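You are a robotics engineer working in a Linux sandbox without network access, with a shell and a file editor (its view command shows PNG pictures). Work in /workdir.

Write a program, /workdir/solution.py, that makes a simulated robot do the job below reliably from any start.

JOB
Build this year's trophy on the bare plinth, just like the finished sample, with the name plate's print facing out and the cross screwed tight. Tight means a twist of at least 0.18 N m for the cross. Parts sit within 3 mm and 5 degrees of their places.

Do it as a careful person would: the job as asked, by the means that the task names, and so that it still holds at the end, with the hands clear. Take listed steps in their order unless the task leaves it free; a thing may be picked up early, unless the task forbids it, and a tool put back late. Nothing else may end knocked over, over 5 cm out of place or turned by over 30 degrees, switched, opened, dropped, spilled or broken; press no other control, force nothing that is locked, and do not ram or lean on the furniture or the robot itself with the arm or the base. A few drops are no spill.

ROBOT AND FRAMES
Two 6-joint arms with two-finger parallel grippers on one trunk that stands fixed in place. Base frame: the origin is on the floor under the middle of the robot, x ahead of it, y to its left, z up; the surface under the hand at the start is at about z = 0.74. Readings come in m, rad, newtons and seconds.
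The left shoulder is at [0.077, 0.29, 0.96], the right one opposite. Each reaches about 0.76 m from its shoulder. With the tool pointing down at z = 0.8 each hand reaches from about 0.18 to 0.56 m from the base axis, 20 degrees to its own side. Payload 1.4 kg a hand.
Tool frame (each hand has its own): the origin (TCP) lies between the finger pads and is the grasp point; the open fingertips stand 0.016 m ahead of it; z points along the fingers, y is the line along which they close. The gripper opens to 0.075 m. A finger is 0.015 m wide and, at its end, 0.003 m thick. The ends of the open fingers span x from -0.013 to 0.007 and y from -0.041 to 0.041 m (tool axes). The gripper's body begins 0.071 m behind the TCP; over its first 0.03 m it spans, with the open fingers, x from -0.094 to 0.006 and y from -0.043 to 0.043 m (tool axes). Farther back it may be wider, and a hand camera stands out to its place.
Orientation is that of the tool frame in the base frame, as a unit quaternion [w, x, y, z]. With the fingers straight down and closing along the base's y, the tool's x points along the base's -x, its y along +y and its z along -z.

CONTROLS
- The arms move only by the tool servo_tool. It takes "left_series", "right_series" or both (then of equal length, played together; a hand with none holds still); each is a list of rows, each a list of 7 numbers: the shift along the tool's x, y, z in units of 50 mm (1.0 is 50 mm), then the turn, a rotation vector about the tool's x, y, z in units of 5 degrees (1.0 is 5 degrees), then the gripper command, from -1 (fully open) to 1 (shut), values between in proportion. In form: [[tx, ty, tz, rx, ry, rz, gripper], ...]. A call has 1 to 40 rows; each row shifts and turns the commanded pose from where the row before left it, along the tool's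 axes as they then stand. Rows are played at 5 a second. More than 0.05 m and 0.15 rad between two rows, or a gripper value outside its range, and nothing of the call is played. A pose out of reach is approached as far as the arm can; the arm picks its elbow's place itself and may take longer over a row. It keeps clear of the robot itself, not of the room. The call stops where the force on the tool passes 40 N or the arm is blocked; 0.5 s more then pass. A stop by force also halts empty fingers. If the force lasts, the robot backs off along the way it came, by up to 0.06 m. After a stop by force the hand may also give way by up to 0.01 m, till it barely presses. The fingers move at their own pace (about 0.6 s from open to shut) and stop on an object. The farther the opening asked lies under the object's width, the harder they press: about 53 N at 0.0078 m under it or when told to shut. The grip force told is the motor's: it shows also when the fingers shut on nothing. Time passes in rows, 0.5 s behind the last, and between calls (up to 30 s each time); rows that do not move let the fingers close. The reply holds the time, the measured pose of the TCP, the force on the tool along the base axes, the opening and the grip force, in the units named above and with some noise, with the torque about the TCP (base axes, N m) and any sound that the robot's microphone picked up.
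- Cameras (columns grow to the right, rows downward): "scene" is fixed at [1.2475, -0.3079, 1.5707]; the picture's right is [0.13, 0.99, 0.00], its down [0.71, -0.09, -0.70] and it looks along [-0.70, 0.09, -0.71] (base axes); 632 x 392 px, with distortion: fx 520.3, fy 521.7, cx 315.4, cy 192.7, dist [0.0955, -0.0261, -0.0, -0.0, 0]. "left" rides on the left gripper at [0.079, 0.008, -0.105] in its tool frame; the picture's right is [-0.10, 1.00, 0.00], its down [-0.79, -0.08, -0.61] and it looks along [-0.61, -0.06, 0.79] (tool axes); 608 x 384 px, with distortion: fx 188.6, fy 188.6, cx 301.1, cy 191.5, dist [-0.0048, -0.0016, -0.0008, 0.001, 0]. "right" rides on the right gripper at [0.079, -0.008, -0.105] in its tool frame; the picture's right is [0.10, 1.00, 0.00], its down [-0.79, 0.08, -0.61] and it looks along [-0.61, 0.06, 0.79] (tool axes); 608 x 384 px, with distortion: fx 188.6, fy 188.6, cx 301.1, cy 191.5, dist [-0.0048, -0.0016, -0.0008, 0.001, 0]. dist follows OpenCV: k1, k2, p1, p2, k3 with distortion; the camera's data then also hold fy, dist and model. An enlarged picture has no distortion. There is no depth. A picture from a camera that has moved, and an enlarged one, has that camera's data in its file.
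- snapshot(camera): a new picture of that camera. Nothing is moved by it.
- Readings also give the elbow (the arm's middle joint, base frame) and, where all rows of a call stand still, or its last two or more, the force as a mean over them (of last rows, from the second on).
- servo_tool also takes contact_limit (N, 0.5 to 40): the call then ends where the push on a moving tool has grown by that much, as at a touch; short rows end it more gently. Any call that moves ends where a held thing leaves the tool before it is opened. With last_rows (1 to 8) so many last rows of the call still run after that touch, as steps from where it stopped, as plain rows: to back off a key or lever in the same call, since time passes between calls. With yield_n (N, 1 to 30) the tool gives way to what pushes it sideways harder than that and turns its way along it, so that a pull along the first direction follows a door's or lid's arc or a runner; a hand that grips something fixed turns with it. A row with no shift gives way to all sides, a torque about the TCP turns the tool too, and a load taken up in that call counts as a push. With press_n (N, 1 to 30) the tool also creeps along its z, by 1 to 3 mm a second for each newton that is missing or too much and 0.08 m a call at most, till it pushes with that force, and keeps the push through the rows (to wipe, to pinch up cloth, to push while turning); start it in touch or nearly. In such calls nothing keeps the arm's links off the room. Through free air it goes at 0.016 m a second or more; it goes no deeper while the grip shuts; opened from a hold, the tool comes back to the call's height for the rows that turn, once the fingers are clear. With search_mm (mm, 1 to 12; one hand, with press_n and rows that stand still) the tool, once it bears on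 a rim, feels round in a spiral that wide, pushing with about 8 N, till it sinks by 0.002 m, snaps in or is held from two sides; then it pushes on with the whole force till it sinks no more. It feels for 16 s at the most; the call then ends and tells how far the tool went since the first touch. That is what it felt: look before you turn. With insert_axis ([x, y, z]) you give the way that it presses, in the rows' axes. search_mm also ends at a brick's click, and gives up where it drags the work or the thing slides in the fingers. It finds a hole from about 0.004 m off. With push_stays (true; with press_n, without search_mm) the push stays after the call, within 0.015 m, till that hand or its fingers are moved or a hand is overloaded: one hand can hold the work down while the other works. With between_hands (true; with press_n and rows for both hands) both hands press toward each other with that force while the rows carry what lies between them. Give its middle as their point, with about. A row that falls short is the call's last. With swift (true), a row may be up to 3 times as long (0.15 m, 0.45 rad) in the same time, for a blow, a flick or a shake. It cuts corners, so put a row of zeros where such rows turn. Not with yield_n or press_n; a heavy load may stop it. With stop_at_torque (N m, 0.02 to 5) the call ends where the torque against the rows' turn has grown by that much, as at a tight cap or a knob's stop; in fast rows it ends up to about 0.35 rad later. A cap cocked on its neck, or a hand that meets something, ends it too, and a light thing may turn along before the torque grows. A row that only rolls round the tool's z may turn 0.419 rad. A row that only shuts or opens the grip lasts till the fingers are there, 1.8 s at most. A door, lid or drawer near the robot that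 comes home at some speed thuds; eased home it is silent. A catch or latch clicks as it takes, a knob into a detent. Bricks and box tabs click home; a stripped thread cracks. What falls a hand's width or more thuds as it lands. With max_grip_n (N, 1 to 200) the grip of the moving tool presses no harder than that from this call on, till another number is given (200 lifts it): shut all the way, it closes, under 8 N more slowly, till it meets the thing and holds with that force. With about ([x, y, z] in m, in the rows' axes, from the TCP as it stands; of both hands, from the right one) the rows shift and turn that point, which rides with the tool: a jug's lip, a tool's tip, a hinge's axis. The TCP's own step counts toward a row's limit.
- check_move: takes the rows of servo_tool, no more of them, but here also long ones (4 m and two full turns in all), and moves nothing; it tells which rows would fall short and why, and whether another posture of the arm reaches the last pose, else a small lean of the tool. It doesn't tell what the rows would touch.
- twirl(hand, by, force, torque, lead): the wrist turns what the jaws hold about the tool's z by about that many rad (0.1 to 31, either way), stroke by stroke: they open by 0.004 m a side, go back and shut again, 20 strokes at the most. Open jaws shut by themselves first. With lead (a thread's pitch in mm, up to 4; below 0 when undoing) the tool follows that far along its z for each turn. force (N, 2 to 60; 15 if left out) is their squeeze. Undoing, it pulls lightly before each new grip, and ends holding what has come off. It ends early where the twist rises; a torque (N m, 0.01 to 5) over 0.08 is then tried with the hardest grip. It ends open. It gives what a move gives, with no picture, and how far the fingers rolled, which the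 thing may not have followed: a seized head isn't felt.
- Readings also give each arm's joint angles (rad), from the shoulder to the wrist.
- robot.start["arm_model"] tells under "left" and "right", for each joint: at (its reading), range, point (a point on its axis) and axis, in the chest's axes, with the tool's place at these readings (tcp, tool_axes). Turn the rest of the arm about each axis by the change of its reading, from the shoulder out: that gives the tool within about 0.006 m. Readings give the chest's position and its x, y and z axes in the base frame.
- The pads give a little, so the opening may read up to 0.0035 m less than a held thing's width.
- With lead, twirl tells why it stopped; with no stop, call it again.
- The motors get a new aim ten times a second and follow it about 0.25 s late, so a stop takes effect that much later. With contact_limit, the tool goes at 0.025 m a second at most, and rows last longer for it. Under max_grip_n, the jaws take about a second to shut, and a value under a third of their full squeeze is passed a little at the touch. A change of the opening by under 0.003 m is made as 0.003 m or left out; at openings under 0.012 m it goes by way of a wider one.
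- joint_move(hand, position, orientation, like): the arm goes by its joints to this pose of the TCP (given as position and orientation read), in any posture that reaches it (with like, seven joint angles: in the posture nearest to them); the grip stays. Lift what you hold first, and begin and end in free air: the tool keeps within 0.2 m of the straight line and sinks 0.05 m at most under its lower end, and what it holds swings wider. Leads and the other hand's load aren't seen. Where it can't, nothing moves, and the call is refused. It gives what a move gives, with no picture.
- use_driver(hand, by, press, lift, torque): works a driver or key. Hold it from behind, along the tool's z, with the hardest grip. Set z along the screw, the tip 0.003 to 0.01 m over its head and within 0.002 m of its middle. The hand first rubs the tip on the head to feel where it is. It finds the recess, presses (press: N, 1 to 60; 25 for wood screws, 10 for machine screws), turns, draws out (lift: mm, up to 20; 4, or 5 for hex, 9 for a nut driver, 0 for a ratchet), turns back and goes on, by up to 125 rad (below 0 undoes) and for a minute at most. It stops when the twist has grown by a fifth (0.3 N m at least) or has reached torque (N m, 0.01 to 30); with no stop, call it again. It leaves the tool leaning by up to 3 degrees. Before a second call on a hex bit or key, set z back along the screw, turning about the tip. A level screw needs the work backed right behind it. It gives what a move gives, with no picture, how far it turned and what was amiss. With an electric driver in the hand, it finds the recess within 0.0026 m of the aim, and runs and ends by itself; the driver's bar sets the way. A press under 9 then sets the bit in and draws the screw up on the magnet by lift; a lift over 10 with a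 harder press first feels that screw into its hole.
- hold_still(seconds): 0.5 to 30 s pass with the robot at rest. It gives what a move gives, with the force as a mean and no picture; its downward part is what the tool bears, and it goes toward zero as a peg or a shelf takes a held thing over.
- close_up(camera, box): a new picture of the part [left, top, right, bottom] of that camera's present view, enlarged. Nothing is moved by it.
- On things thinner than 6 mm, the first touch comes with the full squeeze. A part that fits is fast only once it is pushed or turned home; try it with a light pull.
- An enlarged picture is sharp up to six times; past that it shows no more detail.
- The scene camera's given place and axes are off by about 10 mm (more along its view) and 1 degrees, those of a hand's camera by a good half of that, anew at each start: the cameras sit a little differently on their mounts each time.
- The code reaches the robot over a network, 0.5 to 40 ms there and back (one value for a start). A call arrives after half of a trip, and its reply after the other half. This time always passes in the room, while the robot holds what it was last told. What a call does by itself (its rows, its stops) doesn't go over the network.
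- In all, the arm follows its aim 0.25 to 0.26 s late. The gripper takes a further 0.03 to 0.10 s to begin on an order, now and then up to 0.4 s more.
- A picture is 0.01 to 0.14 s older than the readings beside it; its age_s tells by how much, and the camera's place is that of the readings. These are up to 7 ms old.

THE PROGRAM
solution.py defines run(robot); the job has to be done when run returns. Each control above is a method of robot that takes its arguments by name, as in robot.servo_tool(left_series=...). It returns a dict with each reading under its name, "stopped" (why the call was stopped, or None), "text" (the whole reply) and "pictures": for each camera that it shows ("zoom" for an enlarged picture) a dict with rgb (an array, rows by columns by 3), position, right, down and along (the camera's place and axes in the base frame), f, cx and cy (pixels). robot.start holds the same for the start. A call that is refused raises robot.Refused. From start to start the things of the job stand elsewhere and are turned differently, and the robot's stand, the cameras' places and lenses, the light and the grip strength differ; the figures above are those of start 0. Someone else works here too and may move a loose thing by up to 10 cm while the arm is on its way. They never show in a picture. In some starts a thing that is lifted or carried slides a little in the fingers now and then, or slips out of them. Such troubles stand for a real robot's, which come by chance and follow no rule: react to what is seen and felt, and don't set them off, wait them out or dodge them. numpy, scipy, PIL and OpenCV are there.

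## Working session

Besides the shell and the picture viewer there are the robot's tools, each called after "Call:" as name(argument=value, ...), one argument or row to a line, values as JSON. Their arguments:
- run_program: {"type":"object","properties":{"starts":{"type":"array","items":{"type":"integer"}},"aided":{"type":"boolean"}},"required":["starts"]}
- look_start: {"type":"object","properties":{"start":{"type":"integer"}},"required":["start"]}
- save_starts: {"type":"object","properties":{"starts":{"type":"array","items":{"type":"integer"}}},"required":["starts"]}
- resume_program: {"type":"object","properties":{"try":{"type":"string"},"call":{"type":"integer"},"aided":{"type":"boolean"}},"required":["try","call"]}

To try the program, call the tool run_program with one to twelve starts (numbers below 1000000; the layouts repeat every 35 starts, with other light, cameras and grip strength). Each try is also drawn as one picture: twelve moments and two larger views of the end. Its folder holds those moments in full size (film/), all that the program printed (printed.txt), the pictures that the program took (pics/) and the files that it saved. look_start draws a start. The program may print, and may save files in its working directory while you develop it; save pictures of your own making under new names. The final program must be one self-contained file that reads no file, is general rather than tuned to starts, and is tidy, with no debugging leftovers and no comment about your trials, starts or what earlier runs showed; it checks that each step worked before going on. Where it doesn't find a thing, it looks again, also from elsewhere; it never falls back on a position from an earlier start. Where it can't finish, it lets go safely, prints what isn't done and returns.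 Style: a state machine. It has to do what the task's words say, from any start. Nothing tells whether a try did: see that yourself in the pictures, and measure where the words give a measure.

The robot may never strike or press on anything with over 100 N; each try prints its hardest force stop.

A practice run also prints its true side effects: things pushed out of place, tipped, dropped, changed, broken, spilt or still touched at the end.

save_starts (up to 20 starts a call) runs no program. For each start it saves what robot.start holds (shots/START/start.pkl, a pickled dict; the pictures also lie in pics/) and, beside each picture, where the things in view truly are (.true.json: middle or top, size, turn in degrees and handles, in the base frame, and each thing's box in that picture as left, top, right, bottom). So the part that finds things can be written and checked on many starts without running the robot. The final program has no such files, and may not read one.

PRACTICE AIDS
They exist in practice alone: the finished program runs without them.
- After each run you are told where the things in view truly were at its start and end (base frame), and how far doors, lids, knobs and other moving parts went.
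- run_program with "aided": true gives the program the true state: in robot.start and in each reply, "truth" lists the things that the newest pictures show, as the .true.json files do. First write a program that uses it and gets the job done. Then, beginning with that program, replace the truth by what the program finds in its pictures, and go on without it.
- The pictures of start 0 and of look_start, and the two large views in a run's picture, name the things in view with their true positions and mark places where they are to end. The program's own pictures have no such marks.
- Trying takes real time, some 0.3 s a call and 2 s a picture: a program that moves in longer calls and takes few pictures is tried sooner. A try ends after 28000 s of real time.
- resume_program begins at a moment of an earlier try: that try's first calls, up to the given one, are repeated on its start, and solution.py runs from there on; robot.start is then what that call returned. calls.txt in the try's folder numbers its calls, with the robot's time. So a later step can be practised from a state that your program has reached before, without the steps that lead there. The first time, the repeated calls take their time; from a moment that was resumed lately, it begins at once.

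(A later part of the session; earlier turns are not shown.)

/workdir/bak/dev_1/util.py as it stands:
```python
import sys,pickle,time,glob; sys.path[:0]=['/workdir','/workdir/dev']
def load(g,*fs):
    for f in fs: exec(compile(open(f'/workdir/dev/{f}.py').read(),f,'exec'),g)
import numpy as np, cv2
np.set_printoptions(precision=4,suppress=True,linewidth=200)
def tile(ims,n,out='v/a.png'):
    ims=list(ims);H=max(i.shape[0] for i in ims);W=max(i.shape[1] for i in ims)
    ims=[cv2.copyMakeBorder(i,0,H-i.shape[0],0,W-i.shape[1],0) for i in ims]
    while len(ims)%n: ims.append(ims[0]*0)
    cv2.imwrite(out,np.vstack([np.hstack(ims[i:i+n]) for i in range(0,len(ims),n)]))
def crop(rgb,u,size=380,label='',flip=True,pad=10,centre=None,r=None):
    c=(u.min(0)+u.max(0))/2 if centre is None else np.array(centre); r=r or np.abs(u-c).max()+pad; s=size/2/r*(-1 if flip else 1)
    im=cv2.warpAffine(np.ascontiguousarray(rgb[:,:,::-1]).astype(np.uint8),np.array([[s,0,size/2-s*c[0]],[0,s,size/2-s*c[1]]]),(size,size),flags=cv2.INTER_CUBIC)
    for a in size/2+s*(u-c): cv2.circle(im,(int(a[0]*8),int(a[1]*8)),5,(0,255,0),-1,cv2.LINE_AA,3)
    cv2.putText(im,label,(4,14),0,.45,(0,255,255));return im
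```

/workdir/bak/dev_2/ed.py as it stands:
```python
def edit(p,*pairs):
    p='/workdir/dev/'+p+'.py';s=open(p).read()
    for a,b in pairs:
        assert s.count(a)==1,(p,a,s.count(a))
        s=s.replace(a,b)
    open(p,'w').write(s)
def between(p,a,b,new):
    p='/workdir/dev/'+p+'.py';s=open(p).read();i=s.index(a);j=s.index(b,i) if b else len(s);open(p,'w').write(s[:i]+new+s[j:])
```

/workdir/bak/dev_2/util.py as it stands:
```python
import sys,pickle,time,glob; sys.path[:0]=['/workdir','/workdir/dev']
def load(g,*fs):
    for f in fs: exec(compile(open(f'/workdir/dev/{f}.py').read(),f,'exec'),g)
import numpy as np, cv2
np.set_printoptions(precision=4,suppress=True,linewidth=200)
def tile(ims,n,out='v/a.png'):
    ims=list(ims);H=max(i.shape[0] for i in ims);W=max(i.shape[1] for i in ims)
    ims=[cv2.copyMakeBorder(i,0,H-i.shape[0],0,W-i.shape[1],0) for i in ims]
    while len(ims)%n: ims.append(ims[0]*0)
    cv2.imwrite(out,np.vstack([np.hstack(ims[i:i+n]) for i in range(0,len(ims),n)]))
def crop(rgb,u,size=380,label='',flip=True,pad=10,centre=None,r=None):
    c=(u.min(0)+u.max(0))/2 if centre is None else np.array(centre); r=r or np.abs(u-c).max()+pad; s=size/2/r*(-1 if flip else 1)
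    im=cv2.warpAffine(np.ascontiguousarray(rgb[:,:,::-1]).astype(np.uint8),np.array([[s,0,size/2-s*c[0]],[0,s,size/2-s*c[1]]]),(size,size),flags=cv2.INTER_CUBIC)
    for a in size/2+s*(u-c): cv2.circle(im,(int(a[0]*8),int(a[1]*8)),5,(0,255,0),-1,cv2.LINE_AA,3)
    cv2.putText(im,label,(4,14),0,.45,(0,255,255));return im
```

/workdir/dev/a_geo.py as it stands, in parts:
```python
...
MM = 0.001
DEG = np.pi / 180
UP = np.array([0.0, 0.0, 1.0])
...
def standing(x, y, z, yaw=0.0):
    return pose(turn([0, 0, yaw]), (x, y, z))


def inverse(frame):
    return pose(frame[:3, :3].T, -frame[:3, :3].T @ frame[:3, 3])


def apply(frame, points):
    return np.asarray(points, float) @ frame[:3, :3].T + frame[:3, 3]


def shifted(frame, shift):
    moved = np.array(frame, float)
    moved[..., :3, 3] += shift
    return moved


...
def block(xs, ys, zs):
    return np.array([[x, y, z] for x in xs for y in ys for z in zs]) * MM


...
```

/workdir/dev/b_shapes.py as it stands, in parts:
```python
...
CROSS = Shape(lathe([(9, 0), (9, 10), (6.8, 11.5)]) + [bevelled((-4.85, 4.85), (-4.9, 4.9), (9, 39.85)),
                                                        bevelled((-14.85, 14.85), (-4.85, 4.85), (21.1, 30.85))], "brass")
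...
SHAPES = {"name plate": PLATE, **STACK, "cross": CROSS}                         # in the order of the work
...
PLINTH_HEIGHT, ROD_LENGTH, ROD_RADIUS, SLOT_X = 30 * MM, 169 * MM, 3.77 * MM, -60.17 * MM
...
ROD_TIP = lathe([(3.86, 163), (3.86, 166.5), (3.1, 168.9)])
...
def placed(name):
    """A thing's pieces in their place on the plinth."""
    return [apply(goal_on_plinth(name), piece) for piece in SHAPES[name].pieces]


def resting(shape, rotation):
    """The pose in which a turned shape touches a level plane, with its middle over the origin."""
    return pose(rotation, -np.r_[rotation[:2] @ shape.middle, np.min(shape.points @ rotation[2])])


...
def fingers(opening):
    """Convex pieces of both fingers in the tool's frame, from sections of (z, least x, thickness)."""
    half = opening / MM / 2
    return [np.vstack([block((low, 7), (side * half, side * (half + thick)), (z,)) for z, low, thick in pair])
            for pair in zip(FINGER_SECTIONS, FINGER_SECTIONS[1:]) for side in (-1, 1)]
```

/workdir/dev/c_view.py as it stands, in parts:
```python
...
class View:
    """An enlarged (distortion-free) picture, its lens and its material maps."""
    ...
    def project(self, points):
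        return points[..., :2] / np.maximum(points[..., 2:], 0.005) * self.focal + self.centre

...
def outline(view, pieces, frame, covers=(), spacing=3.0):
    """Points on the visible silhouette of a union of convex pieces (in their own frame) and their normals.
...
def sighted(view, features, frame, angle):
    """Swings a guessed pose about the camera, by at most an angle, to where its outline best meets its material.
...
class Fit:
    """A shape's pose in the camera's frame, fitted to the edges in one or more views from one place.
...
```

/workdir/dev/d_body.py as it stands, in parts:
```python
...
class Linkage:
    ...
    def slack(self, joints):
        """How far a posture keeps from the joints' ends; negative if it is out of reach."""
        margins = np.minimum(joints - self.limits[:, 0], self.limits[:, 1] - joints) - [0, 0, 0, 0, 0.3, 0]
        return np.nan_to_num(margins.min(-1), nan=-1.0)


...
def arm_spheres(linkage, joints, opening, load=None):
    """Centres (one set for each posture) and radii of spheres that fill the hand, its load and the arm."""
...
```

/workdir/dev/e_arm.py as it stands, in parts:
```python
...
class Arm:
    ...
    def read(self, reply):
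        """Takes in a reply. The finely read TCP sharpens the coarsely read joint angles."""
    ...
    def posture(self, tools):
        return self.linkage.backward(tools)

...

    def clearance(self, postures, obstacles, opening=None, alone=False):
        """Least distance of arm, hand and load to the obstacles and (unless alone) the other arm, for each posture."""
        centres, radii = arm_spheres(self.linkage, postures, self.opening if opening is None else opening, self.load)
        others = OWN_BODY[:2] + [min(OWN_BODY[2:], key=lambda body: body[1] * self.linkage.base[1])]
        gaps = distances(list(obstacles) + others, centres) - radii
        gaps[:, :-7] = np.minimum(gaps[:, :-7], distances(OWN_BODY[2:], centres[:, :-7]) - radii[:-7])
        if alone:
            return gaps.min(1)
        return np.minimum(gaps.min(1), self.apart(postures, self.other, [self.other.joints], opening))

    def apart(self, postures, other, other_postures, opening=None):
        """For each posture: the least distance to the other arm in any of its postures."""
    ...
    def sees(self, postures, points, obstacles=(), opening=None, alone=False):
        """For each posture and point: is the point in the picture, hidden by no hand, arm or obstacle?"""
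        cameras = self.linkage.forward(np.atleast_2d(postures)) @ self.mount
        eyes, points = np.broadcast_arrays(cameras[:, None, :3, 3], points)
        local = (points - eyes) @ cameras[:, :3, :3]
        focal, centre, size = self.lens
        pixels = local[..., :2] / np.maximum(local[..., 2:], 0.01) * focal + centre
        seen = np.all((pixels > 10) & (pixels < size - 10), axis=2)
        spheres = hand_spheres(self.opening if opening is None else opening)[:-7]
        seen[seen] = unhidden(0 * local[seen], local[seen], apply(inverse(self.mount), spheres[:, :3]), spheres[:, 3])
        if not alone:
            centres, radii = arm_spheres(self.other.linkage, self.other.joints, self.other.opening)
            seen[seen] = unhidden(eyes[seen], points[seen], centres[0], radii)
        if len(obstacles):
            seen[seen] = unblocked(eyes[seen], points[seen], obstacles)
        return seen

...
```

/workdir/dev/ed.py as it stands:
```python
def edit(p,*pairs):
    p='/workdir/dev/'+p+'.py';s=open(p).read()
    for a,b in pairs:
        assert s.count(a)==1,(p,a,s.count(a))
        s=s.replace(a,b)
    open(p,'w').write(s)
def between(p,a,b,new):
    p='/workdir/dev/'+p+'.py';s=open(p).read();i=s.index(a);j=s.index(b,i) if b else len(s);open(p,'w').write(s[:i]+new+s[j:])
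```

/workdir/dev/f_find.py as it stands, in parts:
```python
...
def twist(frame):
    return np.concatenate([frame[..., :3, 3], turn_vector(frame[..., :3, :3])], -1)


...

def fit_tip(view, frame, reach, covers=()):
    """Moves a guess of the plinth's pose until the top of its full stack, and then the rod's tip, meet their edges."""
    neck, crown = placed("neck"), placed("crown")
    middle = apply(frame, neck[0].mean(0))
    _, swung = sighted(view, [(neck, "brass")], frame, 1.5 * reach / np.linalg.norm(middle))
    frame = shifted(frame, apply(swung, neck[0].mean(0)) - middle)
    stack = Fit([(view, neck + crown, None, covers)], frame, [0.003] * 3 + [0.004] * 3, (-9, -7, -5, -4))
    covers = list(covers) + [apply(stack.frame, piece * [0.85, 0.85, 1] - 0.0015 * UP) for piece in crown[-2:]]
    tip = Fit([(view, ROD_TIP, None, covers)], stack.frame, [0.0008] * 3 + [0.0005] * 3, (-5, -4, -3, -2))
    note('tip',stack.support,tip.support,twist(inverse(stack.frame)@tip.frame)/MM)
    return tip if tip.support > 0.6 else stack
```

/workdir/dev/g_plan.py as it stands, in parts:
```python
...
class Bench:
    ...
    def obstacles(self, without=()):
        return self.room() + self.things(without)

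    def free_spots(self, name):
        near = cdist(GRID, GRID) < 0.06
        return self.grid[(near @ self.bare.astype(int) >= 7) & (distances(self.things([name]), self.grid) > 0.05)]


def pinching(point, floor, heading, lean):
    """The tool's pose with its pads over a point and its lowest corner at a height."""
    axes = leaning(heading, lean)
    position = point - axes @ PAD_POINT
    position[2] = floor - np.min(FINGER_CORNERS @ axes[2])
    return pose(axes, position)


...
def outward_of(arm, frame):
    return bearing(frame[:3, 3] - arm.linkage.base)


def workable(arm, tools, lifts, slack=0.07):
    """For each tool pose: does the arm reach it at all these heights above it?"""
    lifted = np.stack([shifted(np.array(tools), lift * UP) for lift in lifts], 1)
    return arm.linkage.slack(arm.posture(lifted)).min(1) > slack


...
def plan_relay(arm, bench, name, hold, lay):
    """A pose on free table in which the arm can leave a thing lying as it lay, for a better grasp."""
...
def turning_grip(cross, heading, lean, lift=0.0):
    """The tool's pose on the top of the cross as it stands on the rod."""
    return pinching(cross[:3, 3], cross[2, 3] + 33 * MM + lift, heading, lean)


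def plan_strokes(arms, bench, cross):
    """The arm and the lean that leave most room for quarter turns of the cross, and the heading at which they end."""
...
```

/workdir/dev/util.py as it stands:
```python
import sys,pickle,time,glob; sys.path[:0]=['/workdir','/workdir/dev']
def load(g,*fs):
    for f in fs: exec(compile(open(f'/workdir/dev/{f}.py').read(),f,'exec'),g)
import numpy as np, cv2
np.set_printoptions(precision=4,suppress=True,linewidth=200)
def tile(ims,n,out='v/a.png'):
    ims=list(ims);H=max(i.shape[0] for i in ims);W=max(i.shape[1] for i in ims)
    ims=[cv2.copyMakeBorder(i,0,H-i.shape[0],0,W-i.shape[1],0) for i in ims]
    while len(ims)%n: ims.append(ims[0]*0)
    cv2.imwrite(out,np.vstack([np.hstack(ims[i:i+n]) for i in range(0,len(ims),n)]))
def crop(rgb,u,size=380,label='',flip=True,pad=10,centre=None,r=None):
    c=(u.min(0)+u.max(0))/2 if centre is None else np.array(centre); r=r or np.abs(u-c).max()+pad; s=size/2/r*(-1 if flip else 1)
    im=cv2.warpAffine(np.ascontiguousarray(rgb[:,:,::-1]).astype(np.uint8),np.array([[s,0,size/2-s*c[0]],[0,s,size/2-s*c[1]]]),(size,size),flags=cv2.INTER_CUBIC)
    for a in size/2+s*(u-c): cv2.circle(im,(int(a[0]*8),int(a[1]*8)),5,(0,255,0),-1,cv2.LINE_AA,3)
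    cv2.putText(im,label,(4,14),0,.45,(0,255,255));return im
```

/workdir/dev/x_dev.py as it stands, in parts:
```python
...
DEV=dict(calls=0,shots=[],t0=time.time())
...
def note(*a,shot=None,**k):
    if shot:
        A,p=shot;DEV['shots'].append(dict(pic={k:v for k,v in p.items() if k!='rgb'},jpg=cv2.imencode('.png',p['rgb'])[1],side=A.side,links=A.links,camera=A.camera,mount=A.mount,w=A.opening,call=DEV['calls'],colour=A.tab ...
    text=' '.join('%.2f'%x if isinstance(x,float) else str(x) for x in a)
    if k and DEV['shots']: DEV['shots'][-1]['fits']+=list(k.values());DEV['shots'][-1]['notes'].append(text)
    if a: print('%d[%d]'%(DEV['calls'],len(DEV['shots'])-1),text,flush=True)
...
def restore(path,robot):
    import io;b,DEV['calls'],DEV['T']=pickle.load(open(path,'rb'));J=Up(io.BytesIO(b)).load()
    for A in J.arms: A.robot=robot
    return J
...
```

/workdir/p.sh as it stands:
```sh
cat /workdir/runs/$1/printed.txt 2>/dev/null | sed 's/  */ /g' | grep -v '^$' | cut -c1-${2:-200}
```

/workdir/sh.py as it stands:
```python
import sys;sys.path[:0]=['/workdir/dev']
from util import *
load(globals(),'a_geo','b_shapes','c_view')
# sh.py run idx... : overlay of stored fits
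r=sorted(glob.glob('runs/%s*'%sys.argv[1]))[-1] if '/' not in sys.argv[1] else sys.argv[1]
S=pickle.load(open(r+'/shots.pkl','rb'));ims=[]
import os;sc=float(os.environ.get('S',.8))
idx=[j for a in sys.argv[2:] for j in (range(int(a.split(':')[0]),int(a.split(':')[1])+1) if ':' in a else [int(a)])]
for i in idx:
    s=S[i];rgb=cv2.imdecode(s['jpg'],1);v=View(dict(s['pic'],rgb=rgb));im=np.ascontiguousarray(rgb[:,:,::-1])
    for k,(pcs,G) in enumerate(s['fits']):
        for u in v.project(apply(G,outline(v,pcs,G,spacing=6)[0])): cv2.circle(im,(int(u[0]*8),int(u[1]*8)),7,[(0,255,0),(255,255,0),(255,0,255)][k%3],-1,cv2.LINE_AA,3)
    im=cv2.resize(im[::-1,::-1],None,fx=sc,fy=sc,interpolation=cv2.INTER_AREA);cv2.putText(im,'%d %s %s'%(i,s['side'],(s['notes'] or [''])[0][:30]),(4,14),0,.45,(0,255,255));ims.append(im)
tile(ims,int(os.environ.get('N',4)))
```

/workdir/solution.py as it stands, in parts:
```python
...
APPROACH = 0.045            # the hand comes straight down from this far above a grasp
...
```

View /workdir/v/a.png

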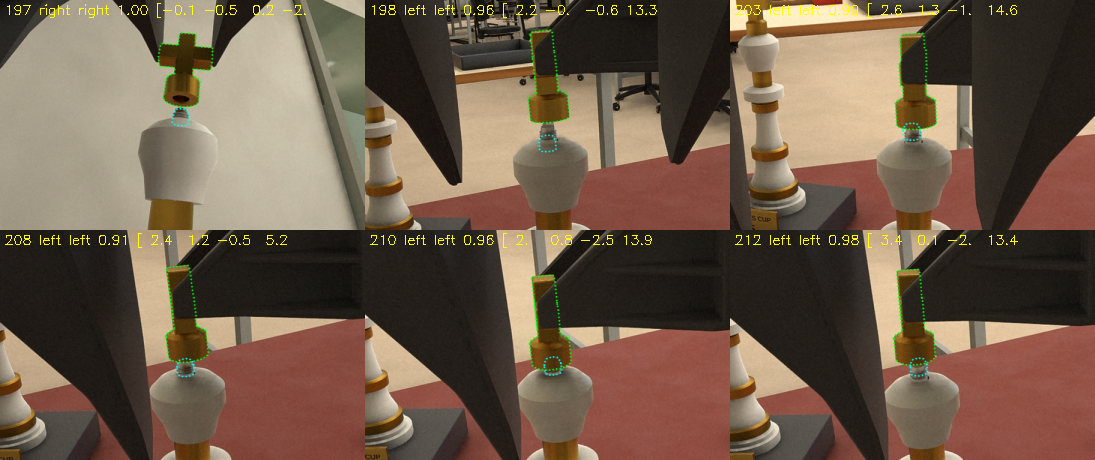

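```bash
cd /workdir && sh p.sh 034_start0 200 | sed -n '/PICK large/,$p' | head -70; ls runs/034_start0/ck_* | tail -8; ls runs/034_start9/ck_* | tail -8; head -20 dev/t40.py
```

```text
513[80] == PICK large ring
513[80] pick large ring left 42.00 -22.07 2.20 0.06
520[82] identify [('neck', 0.97), ('cross', 0.22)]
521[83] measure large ring 0.98 0.91 [ 9.7 -0.2 1. -4.1 1.3 0.3]
Trouble in PICK: the left arm cannot reach that far
521[83] == RECOVER large ring
524[83] == CHOOSE large ring
524[83] == PICK large ring
524[83] pick large ring left 45.00 -37.07 2.35 0.06
531[85] measure large ring 0.97 0.84 [ 3.7 2.1 -3.3 -5.5 -1.6 0.1]
534[86] measure large ring 1.00 0.69 [-2.5 0.9 -2.1 -1.8 3. -0.1]
541[86] closed 45.10 46.04
543[86] == ROUTE large ring
544[87] measure large ring 0.96 0.70 [-0.2 0.3 0.9 -0.5 3.6 -0.1]
544[87] == THREAD large ring
547[88] measure large ring 0.99 0.71 [ 0. -0. -0. -1. 0.5 3.8]
547[88] watch 287 2.67 [ 0.12 0.26 -0.09] -23.04
550[89] plinth 0.98 [-0.02 -0.17 0.23 -5.77 -7.18 -3.09]
553[90] left 0.95 [ 0.5 -0.4 -0.1 -28.7 -44.1 2.7] rod 0.99 -2.76 -0.46
554[91] right 0.97 [-3.4 -2.3 3.2 -7.5 -5.6 2.8] rod 0.97 6.56 0.54
554[91] sight [-7. 0.44] 0.98 tilt [-0.68 -0.18]
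Trouble in THREAD: the left hand is held back by something
576[91] == RECOVER large ring
580[91] == ROUTE large ring
581[92] measure large ring 0.98 0.72 [-0.1 0.1 0.1 -0.7 -2.6 3.2]
581[92] == THREAD large ring
586[93] measure large ring 0.95 0.68 [-0. 0. 0. -1.8 -0.5 -1.4]
586[93] watch 335 2.56 [ 0.21 0.2 -0.1 ] -45.96
589[94] plinth 0.98 [-1.78 -1.03 -0.53 -2.3 3.14 -5.21]
592[95] left 0.96 [ 0.1 0.1 0.1 -13.4 -26.9 1.8] rod 1.00 -2.91 0.10
593[96] right 0.97 [-2. -4. 1.9 0.7 3.7 2.7] rod 0.87 4.48 -0.90
593[96] sight [-5.01 1.4 ] 0.49 tilt [ 0.66 -0.62]
Trouble in THREAD: the left hand is held back by something
611[96] == RECOVER large ring
615[96] == ROUTE large ring
616[97] measure large ring 0.92 0.69 [ 0.1 -0.3 -0.1 -9.9 -5.5 3.6]
616[97] == SET_DOWN large ring
Trouble in SET_DOWN: there is no free place to put the large ring
616[97] == RECOVER large ring
real time 736
runs/034_start0/ck_0544_THREAD_large_ring.pkl
runs/034_start0/ck_0576_RECOVER_large_ring.pkl
runs/034_start0/ck_0580_ROUTE_large_ring.pkl
runs/034_start0/ck_0581_THREAD_large_ring.pkl
runs/034_start0/ck_0611_RECOVER_large_ring.pkl
runs/034_start0/ck_0615_ROUTE_large_ring.pkl
runs/034_start0/ck_0616_RECOVER_large_ring.pkl
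runs/034_start0/ck_0616_SET_DOWN_large_ring.pkl
runs/034_start9/ck_1232_RECOVER_cross.pkl
runs/034_start9/ck_1236_ROUTE_cross.pkl
runs/034_start9/ck_1237_START_CROSS_cross.pkl
runs/034_start9/ck_1343_TIGHTEN_cross.pkl
runs/034_start9/ck_1347_RECOVER_cross.pkl
runs/034_start9/ck_1352_CHOOSE_cross.pkl
runs/034_start9/ck_1352_TIGHTEN_cross.pkl
runs/034_start9/ck_1358_RECOVER_cross.pkl
from util import *
import lay
from scipy.spatial.distance import cdist
def note(*a,**k): pass
load(globals(),'a_geo','b_shapes','c_view','d_body','e_arm','f_find','g_plan','x_truth')
class R: pass
seen=set()
for s in range(35):
    T=lay.truth(s)
    if 'bare plinth' not in T: T['bare plinth']=dict(centre=[.57,-.01 if s==9 else -.11,.84],yaw=-90)
    key=tuple(T['bare plinth']['centre'][:2])
    if key in seen: continue
    seen.add(key)
    r=R();r.start=lay.start(s);arms=[Arm(r,x) for x in('left','right')];arms[0].other,arms[1].other=arms[::-1];B=Bench();fill(B,T,True);B.loose={};B.built=list(SHAPES)
    c=B.plinth@goal_on_plinth('cross');out=[]
    for A in arms:
        H=A.other
        hs=outward_of(A,c)+np.arange(-70,71,10)*DEG
        Q=A.posture(np.array([turning_grip(c,h) for h in hs]));sl=A.linkage.slack(Q);gp=np.nan_to_num(A.clearance(Q,B.obstacles(SHAPES),.026,True))
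        ok=(sl>.05)&(gp>.003)
```

```bash
cd /workdir && cat dev/util.py; cat > dev/ck.py <<'EOF'
import sys,glob,time
sys.path[:0]=['/workdir','/workdir/dev']
for f in 'a_geo b_shapes c_view d_body e_arm f_find g_plan h_sight i_job x_truth x_dev'.split(): exec(compile(open('/workdir/dev/%s.py'%f).read(),f,'exec'),globals())
def ck(run,call):
    return restore(sorted(glob.glob('/workdir/runs/%s/ck_%04d*'%(run,call)),key=os.path.getmtime)[-1],None)
def shots(run):
    S=pickle.load(open('/workdir/runs/%s/shots.pkl'%run,'rb'));return S
def view_of(s):
    return View(dict(s['pic'],rgb=cv2.imdecode(s['jpg'],1)),s['camera'],s['colour'])
EOF
sed -i 's/    for A in J.arms: A.robot=robot$/    for A in J.arms: A.robot=robot;A.__dict__.setdefault("weight",0.)/' dev/x_dev.py
cat > dev/t44.py <<'EOF'
from ck import *
J=ck('034_start0',616);arm,bench,name,hold,lay=J.arm,J.bench,J.name,J.hold,J.last_place
print(bench.bare.sum(),len(bench.free_spots(name)),lay.round(3),hold.round(3))
shape=SHAPES[name];rest=resting(shape,lay[:3,:3])
frames=np.array([standing(*spot, yaw) @ rest for spot in bench.free_spots(name) for yaw in np.arange(0, 360, 20) * DEG]).reshape(-1,4,4)
print(len(frames));frames = frames[workable(arm, frames @ inverse(hold), (0, APPROACH), 0.12)];print(len(frames))
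print(np.array(bench.clutter))
for i in range(19): print(''.join('#' if b else '.' for b in bench.bare.reshape(19,-1)[i]))
EOF
OMP_NUM_THREADS=1 python3 dev/t44.py
```

```text
import sys,pickle,time,glob; sys.path[:0]=['/workdir','/workdir/dev']
def load(g,*fs):
    for f in fs: exec(compile(open(f'/workdir/dev/{f}.py').read(),f,'exec'),g)
import numpy as np, cv2
np.set_printoptions(precision=4,suppress=True,linewidth=200)
def tile(ims,n,out='v/a.png'):
    ims=list(ims);H=max(i.shape[0] for i in ims);W=max(i.shape[1] for i in ims)
    ims=[cv2.copyMakeBorder(i,0,H-i.shape[0],0,W-i.shape[1],0) for i in ims]
    while len(ims)%n: ims.append(ims[0]*0)
    cv2.imwrite(out,np.vstack([np.hstack(ims[i:i+n]) for i in range(0,len(ims),n)]))
def crop(rgb,u,size=380,label='',flip=True,pad=10,centre=None,r=None):
    c=(u.min(0)+u.max(0))/2 if centre is None else np.array(centre); r=r or np.abs(u-c).max()+pad; s=size/2/r*(-1 if flip else 1)
    im=cv2.warpAffine(np.ascontiguousarray(rgb[:,:,::-1]).astype(np.uint8),np.array([[s,0,size/2-s*c[0]],[0,s,size/2-s*c[1]]]),(size,size),flags=cv2.INTER_CUBIC)
    for a in size/2+s*(u-c): cv2.circle(im,(int(a[0]*8),int(a[1]*8)),5,(0,255,0),-1,cv2.LINE_AA,3)
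    cv2.putText(im,label,(4,14),0,.45,(0,255,255));return im
337 190 [[ 1.    0.    0.    0.67]
 [-0.    1.    0.    0.05]
 [ 0.    0.    1.    0.74]
 [ 0.    0.    0.    1.  ]] [[-0.6   0.47 -0.64  0.01]
 [ 0.61  0.79  0.    0.  ]
 [ 0.51 -0.39 -0.77  0.02]
 [ 0.    0.    0.    1.  ]]
3420
623
[]
.....................................
.....................................
.....................................
.....................................
..############.......................
..################################...
..################################...
..####################..#########....
..######..#######################....
..##############...##############....
..##############...##############....
..########..####...##############....
...##############################....
..##############################.....
...################.###########......
....############.############........
......########........##.............
.....................................
.....................................
```

```bash
cd /workdir && python3 - <<'EOF'
import sys;sys.path.insert(0,'dev')
from ed import *
edit('e_arm',('''    def clearance(self, postures,''','''    def spheres(self, postures, opening=None):
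        """The spheres that fill the arm as it is, or with an empty hand of the given opening."""
        return arm_spheres(self.linkage, postures, *((self.opening, self.load) if opening is None else (opening,)))

    def clearance(self, postures,'''),
('''        centres, radii = arm_spheres(self.linkage, postures, self.opening if opening is None else opening, self.load)
        others =''','''        centres, radii = self.spheres(postures, opening)
        others ='''),
('''        centres, radii = arm_spheres(self.linkage, postures, self.opening if opening is None else opening, self.load)
        theirs, their_radii = arm_spheres(other.linkage, other_postures, other.opening, other.load)
''','''        centres, radii = self.spheres(postures, opening)
        theirs, their_radii = other.spheres(other_postures)
'''),
("arm_spheres(self.other.linkage, self.other.joints, self.other.opening)","self.other.spheres(self.other.joints, self.other.opening)"))
between('f_find',"def fit_tip(",None,'''def fit_tip(view, frame, reach, covers=()):
    """Moves a guess of the plinth's pose until the top of its full stack, and then the rod's tip, meet their edges."""
    neck, crown = placed("neck"), placed("crown")
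    middle, starts = apply(frame, crown[0].mean(0)), [frame]
    for marks in ([(crown, "white"), (neck, "brass")], [(neck, "brass")]):
        _, swung = sighted(view, marks, frame, 1.5 * reach / np.linalg.norm(middle))
        starts += [shifted(frame, apply(swung, crown[0].mean(0)) - middle + lift * frame[:3, 2]) for lift in (0, -0.003, 0.003)]
    fits = [Fit([(view, neck + crown, None, covers)], start, [0.003] * 3 + [0.004] * 3, (-12, -9, -7, -5, -4)) for start in starts]
    stack = max(fits, key=lambda fit: fit.support)
    covers = list(covers) + [apply(stack.frame, piece * [0.85, 0.85, 1] - 0.0015 * UP) for piece in crown[-2:]]
    tip = Fit([(view, ROD_TIP, None, covers)], stack.frame, [0.0008] * 3 + [0.0005] * 3, (-5, -4, -3, -2))
    note('tip',np.array([f.support for f in fits]),tip.support,twist(inverse(stack.frame)@tip.frame)/MM,fit=(neck+crown,stack.frame))
    return tip if tip.support > 0.6 else stack
''')
EOF
cat > dev/t44.py <<'EOF'
from ck import *
J=ck('034_start0',616);t=time.time();print(plan_relay(J.arm,J.bench,J.name,J.hold,J.last_place),time.time()-t)
ims=[]
from util import crop,tile
for run,c in (('034_start1',1112),('034_start9',1237)):
  J=ck(run,c);S=shots(run)
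  for i,s in enumerate(S):
    if s['notes'] and ' rod ' in s['notes'][-1] and len(s['fits'][-1][0])==2:
        v=view_of(s);into=inverse(s['camera']);fr=s['fits'][0][1]
        covers=[apply(fr,CROSS.points)]+[apply(inverse(s['mount']),p) for p in fingers(s['w'])]
        print(i,s['side'],end=' ');DEV['shots']=[dict(fits=[],notes=[])]
        f=fit_tip(v,into@J.bench.plinth,.008,covers);pcs,st=DEV['shots'][0]['fits'][0]
        u=np.vstack([v.project(apply(st,outline(v,pcs,st,covers,6)[0])),v.project(apply(f.frame,outline(v,ROD_TIP,f.frame)[0]))])
        ims.append(crop(v.rgb,u,190,str(i)))
tile(ims[::2][:14]+ims[1::2][:14],7)
EOF
OMP_NUM_THREADS=1 python3 dev/t44.py | sed 's/  */ /g' | cut -c1-110
```

```text
[[ 0.77 -0.64 0. 0.46]
 [ 0.64 0.77 0. 0.32]
 [ 0. 0. 1. 0.74]
 [ 0. 0. 0. 1. ]] 7.622481346130371
197 right 1112[0] tip [0.6685 0.6685 0.6739 0.6831 0.6685 0.6739 0.6776] 0.61 [-0.1082 0.0245 0.061 -0.0016 -0
198 left 1112[0] tip [0.8037 0.8037 0.8037 0.7875 0.7914 0.8037 0.1462] 0.63 [ 0.0593 0.211 -0.0627 -0.0138 0.
202 right 1112[0] tip [0.6831 0.6831 0.694 0.7238 0.6831 0.694 0.7182] 0.89 [-0.1637 0.0298 0.1164 -0.002 -0.0
203 left 1112[0] tip [0.8024 0.8024 0.8204 0.7844 0.8024 0.8204 0.2395] 0.00 [0. 0. 0. 0. 0. 0.]
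207 right 1112[0] tip [0.6961 0.7017 0.7095 0.6957 0.7017 0.7039 0.7011] 0.89 [-0.2113 0.0093 0.1829 -0.0007 -
208 left 1112[0] tip [0.7568 0.7568 0.7279 0.7619 0.7568 0.7347 0.2 ] 0.00 [0. 0. 0. 0. 0. 0.]
209 right 1112[0] tip [0.8389 0.8389 0.8389 0.8407 0.8389 0.8389 0.8398] 0.00 [0. 0. 0. 0. 0. 0.]
210 left 1112[0] tip [0.8898 0.8819 0.8871 0.8992 0.8898 0.88 0.907 ] 0.00 [0. 0. 0. 0. 0. 0.]
211 right 1112[0] tip [0.8556 0.861 0.8556 0.861 0.861 0.8324 0.8556] 0.00 [0. 0. 0. 0. 0. 0.]
212 left 1112[0] tip [0.8832 0.8759 0.8623 0.9065 0.2595 0.8686 0.1643] 0.00 [0. 0. 0. 0. 0. 0.]
223 right 1112[0] tip [0.8855 0.8848 0.2911 0.8855 0.8848 0.6319 0.8855] 0.59 [-0.1344 0.0572 -0.003 -0.0037 -
224 left 1112[0] tip [0.8859 0.8859 0.8859 0.8913 0.1429 0.0839 0.2626] 0.00 [0. 0. 0. 0. 0. 0.]
225 right 1112[0] tip [0.9017 0.896 0.9017 0.8902 0.896 0.9017 0.8902] 0.00 [0. 0. 0. 0. 0. 0.]
226 left 1112[0] tip [0.9357 0.9357 0.9353 0.9412 0.1897 0.0727 0.2634] 0.00 [0. 0. 0. 0. 0. 0.]
227 right 1112[0] tip [0.9398 0.9398 0.2704 0.9398 0.9398 0.9222 0.9398] 0.52 [-0.1837 0.0524 0.114 -0.0035 -0
228 left 1112[0] tip [0.8757 0.8703 0.8696 0.8811 0.1627 0.1355 0.2759] 0.00 [0. 0. 0. 0. 0. 0.]
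229 right 1112[0] tip [0.9222 0.9162 0.8902 0.9226 0.9222 0.6481 0.9226] 0.62 [-0.1389 0.0466 0.009 -0.0031 -0
230 left 1112[0] tip [0.8595 0.8486 0.8415 0.8649 0.2134 0.1589 0.2882] 0.00 [0. 0. 0. 0. 0. 0.]
231 right 1112[0] tip [0.9172 0.9172 0.4747 0.9172 0.9172 0.9277 0.9172] 0.68 [-0.1314 -0.0141 0.2324 0.0007 -
232 left 1112[0] tip [0.8811 0.8757 0.8541 0.8804 0.2353 0.1132 0.3642] 0.00 [0. 0. 0. 0. 0. 0.]
233 right 1112[0] tip [0.9018 0.9018 0.2215 0.9024 0.9018 0.2143 0.9024] 0.55 [-0.483 0.117 0.1049 -0.0076 -0.
234 left 1112[0] tip [0.8595 0.8649 0.8548 0.8696 0.1786 0.098 0.2931] 0.00 [0. 0. 0. 0. 0. 0.]
235 right 1112[0] tip [0.9408 0.9342 0.2519 0.9408 0.9342 0.2519 0.9408] 0.64 [-0.1986 -0.0033 0.4472 -0.0001 
236 left 1112[0] tip [0.8579 0.8579 0.8516 0.8571 0.2289 0.1503 0.3099] 1.00 [ 0.1325 0.1045 0.208 -0.007 0.00
245 right 1237[0] tip [0.7391 0.7446 0.7446 0.7446 0.7446 0.7446 0.7446] 0.00 [0. 0. 0. 0. 0. 0.]
246 left 1237[0] tip [0.9062 0.9062 0.9 0.9068 0.9062 0.9062 0.9068] 0.00 [0. 0. 0. 0. 0. 0.]
250 right 1237[0] tip [0.7765 0.7821 0.774 0.8 0.7821 0.764 0.7933] 0.00 [0. 0. 0. 0. 0. 0.]
251 left 1237[0] tip [0.8824 0.8824 0.8954 0.8889 0.8889 0.8954 0.8889] 0.00 [0. 0. 0. 0. 0. 0.]
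252 right 1237[0] tip [0.7627 0.7684 0.6307 0.8011 0.7571 0.5706 0.7898] 0.00 [0. 0. 0. 0. 0. 0.]
253 left 1237[0] tip [0.902 0.902 0.8954 0.915 0.915 0.8954 0.915 ] 0.00 [0. 0. 0. 0. 0. 0.]
254 right 1237[0] tip [0.7209 0.7326 0.6532 0.7384 0.7326 0.4277 0.7442] 0.00 [0. 0. 0. 0. 0. 0.]
255 left 1237[0] tip [0.894 0.8933 0.8926 0.9073 0.9007 0.8933 0.9139] 0.00 [0. 0. 0. 0. 0. 0.]
259 right 1237[0] tip [0.7545 0.7725 0.7725 0.7619 0.7725 0.2809 0.7665] 0.00 [0. 0. 0. 0. 0. 0.]
260 left 1237[0] tip [0.8924 0.8924 0.8917 0.891 0.1097 0.0625 0.8987] 0.00 [0. 0. 0. 0. 0. 0.]
261 right 1237[0] tip [0.6509 0.6213 0.2303 0.614 0.6331 0.2558 0.6 ] 0.00 [0. 0. 0. 0. 0. 0.]
262 left 1237[0] tip [0.8947 0.8954 0.8961 0.8947 0.1711 0.0643 0.8831] 0.00 [0. 0. 0. 0. 0. 0.]
263 right 1237[0] tip [0.8155 0.8193 0.2517 0.8084 0.8155 0.2483 0.8144] 0.95 [-0.2026 -0.0107 0.4207 0.0002 -
264 left 1237[0] tip [0.8846 0.8846 0.859 0.8903 0.2069 0.0677 0.8903] 0.60 [ 0.271 0.5751 -0.1387 -0.0373 0.0
265 right 1237[0] tip [0.6102 0.6102 0.2654 0.6102 0.6102 0.2654 0.6102] 0.00 [0. 0. 0. 0. 0. 0.]
266 left 1237[0] tip [0.8625 0.8562 0.8354 0.8742 0.4091 0.0647 0.8562] 0.00 [0. 0. 0. 0. 0. 0.]
267 right 1237[0] tip [0.5988 0.5988 0.2517 0.6012 0.5928 0.2533 0.6012] 0.64 [-0.0244 -0.0142 0.128 0.0008 -0
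268 left 1237[0] tip [0.8481 0.8544 0.8535 0.8599 0.457 0.0667 0.8599] 0.55 [ 0.2445 0.4695 -0.0077 -0.0305 0.
269 right 1237[0] tip [0.8253 0.8121 0.2934 0.8221 0.8133 0.3114 0.8221] 0.00 [0. 0. 0. 0. 0. 0.]
270 left 1237[0] tip [0.9145 0.9211 0.9091 0.9145 0.1457 0.1095 0.2642] 0.00 [0. 0. 0. 0. 0. 0.]
```

View /workdir/v/a.png

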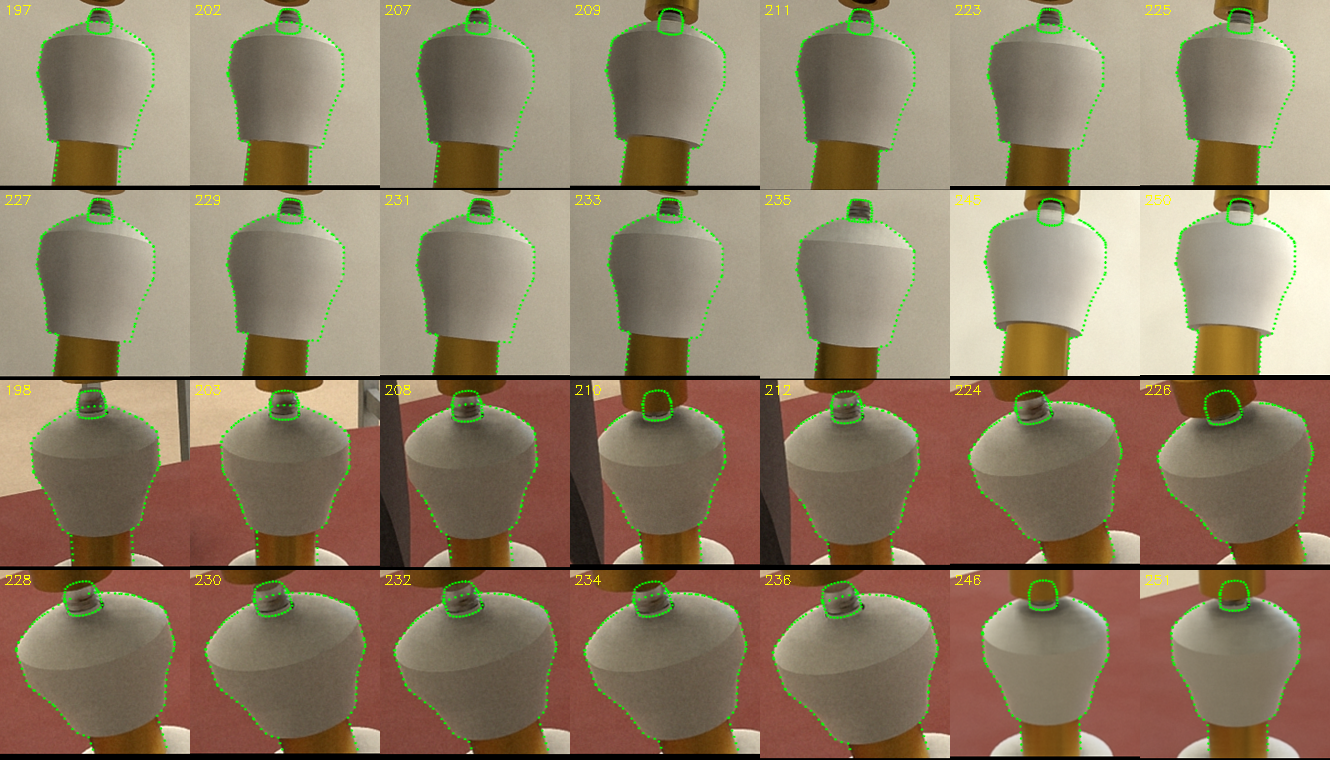

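```bash
cd /workdir && sh p.sh 034_start9 170 | sed -n '/1237.*START_CROSS/,$p' | grep -v ' tip ' | tail -32; cat > dev/t45.py <<'EOF'
from ck import *
J=ck('034_start9',1343);B=J.bench;print(B.plinth[:3,3],B.sample[:3,3],np.array(B.clutter),list(B.loose))
cross=standing(*apply(B.plinth,(ROD_LENGTH-.002)*UP));arm,lean,last=plan_strokes(J.arms,B,cross);print(arm.side,lean/DEG,last/DEG,outward_of(arm,cross)/DEG)
for A in J.arms:
  H=A.other;A.opening=.026
  for last in outward_of(A,cross)+np.array([-65,-55,-45,-35,-25])*DEG:
    sweep=A.posture(np.array([turning_grip(cross,last+s*25*DEG,lean) for s in range(5)]))
    points = apply(B.plinth, block((-8, -35, 25), (-46, 46), (0,)))
    out=[]
    for point in points:
        tools=np.array([pinching(point, point[2], outward_of(H, B.plinth) + aside, l) for l in np.arange(20, 71, 5) * DEG for aside in np.arange(-70, 71, 10) * DEG])
        tools=tools[workable(H,tools,(0,APPROACH))];g1=g2=np.inf
        for lift in (0.012, APPROACH):
            P=H.posture(shifted(tools,lift*UP));g1=np.minimum(g1,H.clearance(P,B.obstacles(),0.,True));g2=np.minimum(g2,H.apart(P,A,sweep,0.))
        i=np.argmax(np.minimum(g1+.01,g2));out.append('%.0f/%.0f'%(g1[i]/MM,g2[i]/MM))
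    print(A.side,'%.0f'%(last/DEG),'slack %.2f'%A.linkage.slack(sweep).min(),out)
EOF
OMP_NUM_THREADS=1 python3 dev/t45.py
```

```text
1273[260] settle [-0.09 -0.57 3.87] -1
1274[261] right 0.99 [ 0.3 -0.7 0.1 -18.9 -6. 12.3] rod 0.66 0.07 0.43
1275[262] left 0.89 [ 2.4 -1.6 -3.9 11.3 3.1 -19.4] rod 0.89 0.65 0.23
1275[262] sight [0.26 0.6 ] -1.08 tilt [-0.27 0.41]
1297[262] settle [-0.12 -0.58 5.09] 11
1298[263] right 1.00 [ 0.1 -0. -0.1 -2.8 -4.2 -1.3] rod 0.95 0.49 0.14
1299[264] left 0.87 [ 4.2 -2. -2.2 10. -6.2 -11.2] rod 0.71 -0.08 -0.15
1299[264] sight [-0.47 0.16] 6.28 tilt [-0.2 -0.06]
1313[264] settle [ 0.62 -0.13 -2.27] 7
1314[265] right 0.95 [ 0. -0.2 0.1 -3.6 -0.4 3. ] rod 0.61 -0.72 0.23
1315[266] left 0.90 [ 2.4 -1.8 -4.5 12.5 5. -22. ] rod 0.86 0.69 -0.03
1315[266] sight [0.97 0.26] 1.10 tilt [-0.22 0.08]
1327[266] settle [-0.84 -0.24 2.9 ] 6
1328[267] right 1.00 [ 0. 0. -0. -1.7 -2. 0.7] rod 0.64 0.32 -0.05
1329[268] left 0.85 [ 4.1 -1.6 -3.3 3.5 -12.1 -16.3] rod 0.85 0.18 -0.50
1329[268] sight [-0.19 0.31] 4.37 tilt [-0.21 -0.46]
1332[269] right 1.00 [-0.2 0. -0.1 -1.2 7.3 -1.7] rod 0.80 0.06 0.41
1333[270] left 0.92 [ 3.5 -2.2 -3.7 8.3 -2.6 -17.4] rod 0.92 0.60 0.21
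1333[270] sight [0.24 0.55] -2.46 tilt [-0.26 0.38]
1335[270] first yaw 147.16 -0.28
 truth [([0.578, -0.01, 0.958], 147.0, 0), ([0.57, -0.01, 0.84], -90.0, 0)]
 truth [([0.578, -0.01, 0.958], 81.0, 0), ([0.57, -0.01, 0.84], -90.0, 0)]
1343[270] == TIGHTEN cross
1347[271] measure cross 0.97 0.91 [-0.3 1.9 0.3 -1.6 -0.5 -7.7]
Trouble in TIGHTEN: the left hand has no room to hold the plinth down
1347[271] == RECOVER cross
1352[271] == CHOOSE cross
1352[271] == TIGHTEN cross
1358[272] measure cross 0.93 0.91 [-0.3 1.8 0.3 -1.9 -0.2 -7.6]
Trouble in TIGHTEN: the left hand has no room to hold the plinth down
1358[272] == RECOVER cross
real time 2530
[ 0.58 -0.01  0.77] [0.81 0.13 0.77] [[ 0.35 -0.14  0.8   0.04  0.    1.56  0.  ]
 [ 0.35 -0.08  0.81  0.06  0.01  1.57  0.  ]
 [ 0.34 -0.4   0.8   0.02  0.08  0.04  0.  ]] ['holder']
right 55.0 -16.16623606115513 28.83376393884487
left -96 slack -1.00 ['-34/nan', '-17/nan', '-39/nan', '-13/nan', '-24/nan', '-23/nan']
left -86 slack -1.00 ['-34/nan', '-17/nan', '-39/nan', '-13/nan', '-24/nan', '-23/nan']
left -76 slack -1.00 ['-34/nan', '-17/nan', '-39/nan', '-13/nan', '-24/nan', '-23/nan']
left -66 slack -1.00 ['-34/nan', '-17/nan', '-39/nan', '-13/nan', '-24/nan', '-23/nan']
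left -56 slack -1.00 ['-34/nan', '-17/nan', '-39/nan', '-13/nan', '-24/nan', '-23/nan']
right -36 slack -1.00 ['-23/nan', '-31/nan', '-14/nan', '-27/nan', '-45/nan', '-16/nan']
right -26 slack -1.00 ['-23/nan', '-31/nan', '-14/nan', '-27/nan', '-45/nan', '-16/nan']
right -16 slack -1.00 ['-23/nan', '-31/nan', '-14/nan', '-27/nan', '-45/nan', '-16/nan']
right -6 slack -1.00 ['-23/nan', '-31/nan', '-14/nan', '-27/nan', '-45/nan', '-16/nan']
right 4 slack -1.00 ['-23/nan', '-31/nan', '-14/nan', '-27/nan', '-45/nan', '-16/nan']
```

```bash
cd /workdir && sh p.sh 034_start9 170 | grep -B2 clutter | head -20; cat > dev/t45.py <<'EOF'
from ck import *
J=ck('034_start9',1343);B=J.bench;B.clutter=[]
cross=standing(*apply(B.plinth,(ROD_LENGTH-.002)*UP))
for A in J.arms:
  for lean in (40,48,55,62,69):
    hs=outward_of(A,cross)+np.arange(-70,71,10)*DEG;Q=A.posture(np.array([turning_grip(cross,h,lean*DEG) for h in hs]))
    print(A.side,lean,A.linkage.slack(Q),(A.clearance(Q,B.obstacles(SHAPES),.026,True)/MM).round(0))
print(A.linkage.limits)
EOF
OMP_NUM_THREADS=1 python3 dev/t45.py| sed 's/  */ /g'
```

```text
76[25] survey right [ 0.31 -0.27 1.14] 56.10 6 
82[27] identify [('collar', 0.99), ('crown', 0.91)]
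82[27] clutter [0.42 0.02 0.79 0.02 0.02 1.19 0. ]
--
510[115] pick medium ring right 45.00 11.67 1.32 0.05
517[117] identify [('small ring', 0.04), ('cross', 0.04)]
517[117] clutter [ 0.35 -0.14 0.8 0.04 0. 1.56 0. ]
--
668[146] measure stem 1.00 0.94 [ -0.1 -0. 0. -2.4 -3.6 -15.5]
675[148] identify [('collar', 0.12), ('stem', 0.0)]
675[148] clutter [ 0.35 -0.08 0.81 0.06 0.01 1.57 0. ]
--
1084[237] == PICK cross
1084[237] pick cross right -6.00 73.93 3.06 0.05
1091[239] clutter [ 0.34 -0.4 0.8 0.02 0.08 0.04 0. ]
left 40 [-1. -1. -1. -1. -1. -1. -1. -1. -1. -1. -1. -1. -1. -1. -1.] [nan nan nan nan nan nan nan nan nan nan nan nan nan nan nan]
left 48 [-1. -1. -1. -1. 0.59 0.78 0.87 0.9 0.87 0.78 0.58 -1. -1. -1. -1. ] [nan nan nan nan 34. 34. 34. 34. 34. 34. 34. nan nan nan nan]
left 55 [-1. -1. -1. 0.57 0.72 0.88 1.05 1.19 1.07 0.9 0.73 0.59 -1. -1. -1. ] [nan nan nan 34. 34. 34. 34. 34. 34. 34. 34. 34. nan nan nan]
left 62 [-1. -1. 0.35 0.49 0.66 0.84 1.03 1.23 1.05 0.85 0.67 0.51 0.36 -1. -1. ] [nan nan 34. 33. 33. 33. 33. 33. 33. 33. 33. 33. 33. nan nan]
left 69 [-1. -1. 0.25 0.42 0.61 0.81 1.02 1.23 1.03 0.82 0.62 0.43 0.27 -1. -1. ] [nan nan 33. 33. 33. 33. 33. 33. 33. 33. 33. 33. 33. nan nan]
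right 40 [-1. -1. -1. -1. -1. -1. 0.46 0.52 0.46 -1. -1. -1. -1. -1. -1. ] [nan nan nan nan nan nan 34. 34. 34. nan nan nan nan nan nan]
right 48 [-1. -1. -1. 0.44 0.76 0.89 0.96 0.98 0.96 0.89 0.76 0.44 -1. -1. -1. ] [nan nan nan 34. 34. 34. 34. 34. 34. 34. 34. 34. nan nan nan]
right 55 [-1. -1. 0.42 0.59 0.73 0.9 1.07 1.23 1.05 0.88 0.71 0.57 0.43 -1. -1. ] [nan nan 34. 34. 34. 34. 34. 34. 34. 34. 34. 34. 34. nan nan]
right 62 [-1. -1. 0.36 0.5 0.67 0.85 1.05 1.23 1.03 0.84 0.65 0.49 0.34 -1. -1. ] [nan nan 34. 34. 34. 34. 34. 34. 34. 34. 34. 34. 34. nan nan]
right 69 [-1. 0.14 0.27 0.43 0.62 0.82 1.03 1.23 1.01 0.8 0.6 0.41 0.25 0.12 -1. ] [nan 33. 33. 33. 33. 33. 33. 33. 33. 33. 33. 33. 33. 33. nan]
[[-2.58 3.02]
 [-1.54 2.06]
 [ 0.03 3.05]
 [-1.54 1.54]
 [ 0.03 3.11]
 [-2.06 2.06]]
```

```bash
cd /workdir && S=.55 N=3 python3 sh.py runs/034_start9 116 117 147 148 238 239
```

```text
(no output)
```

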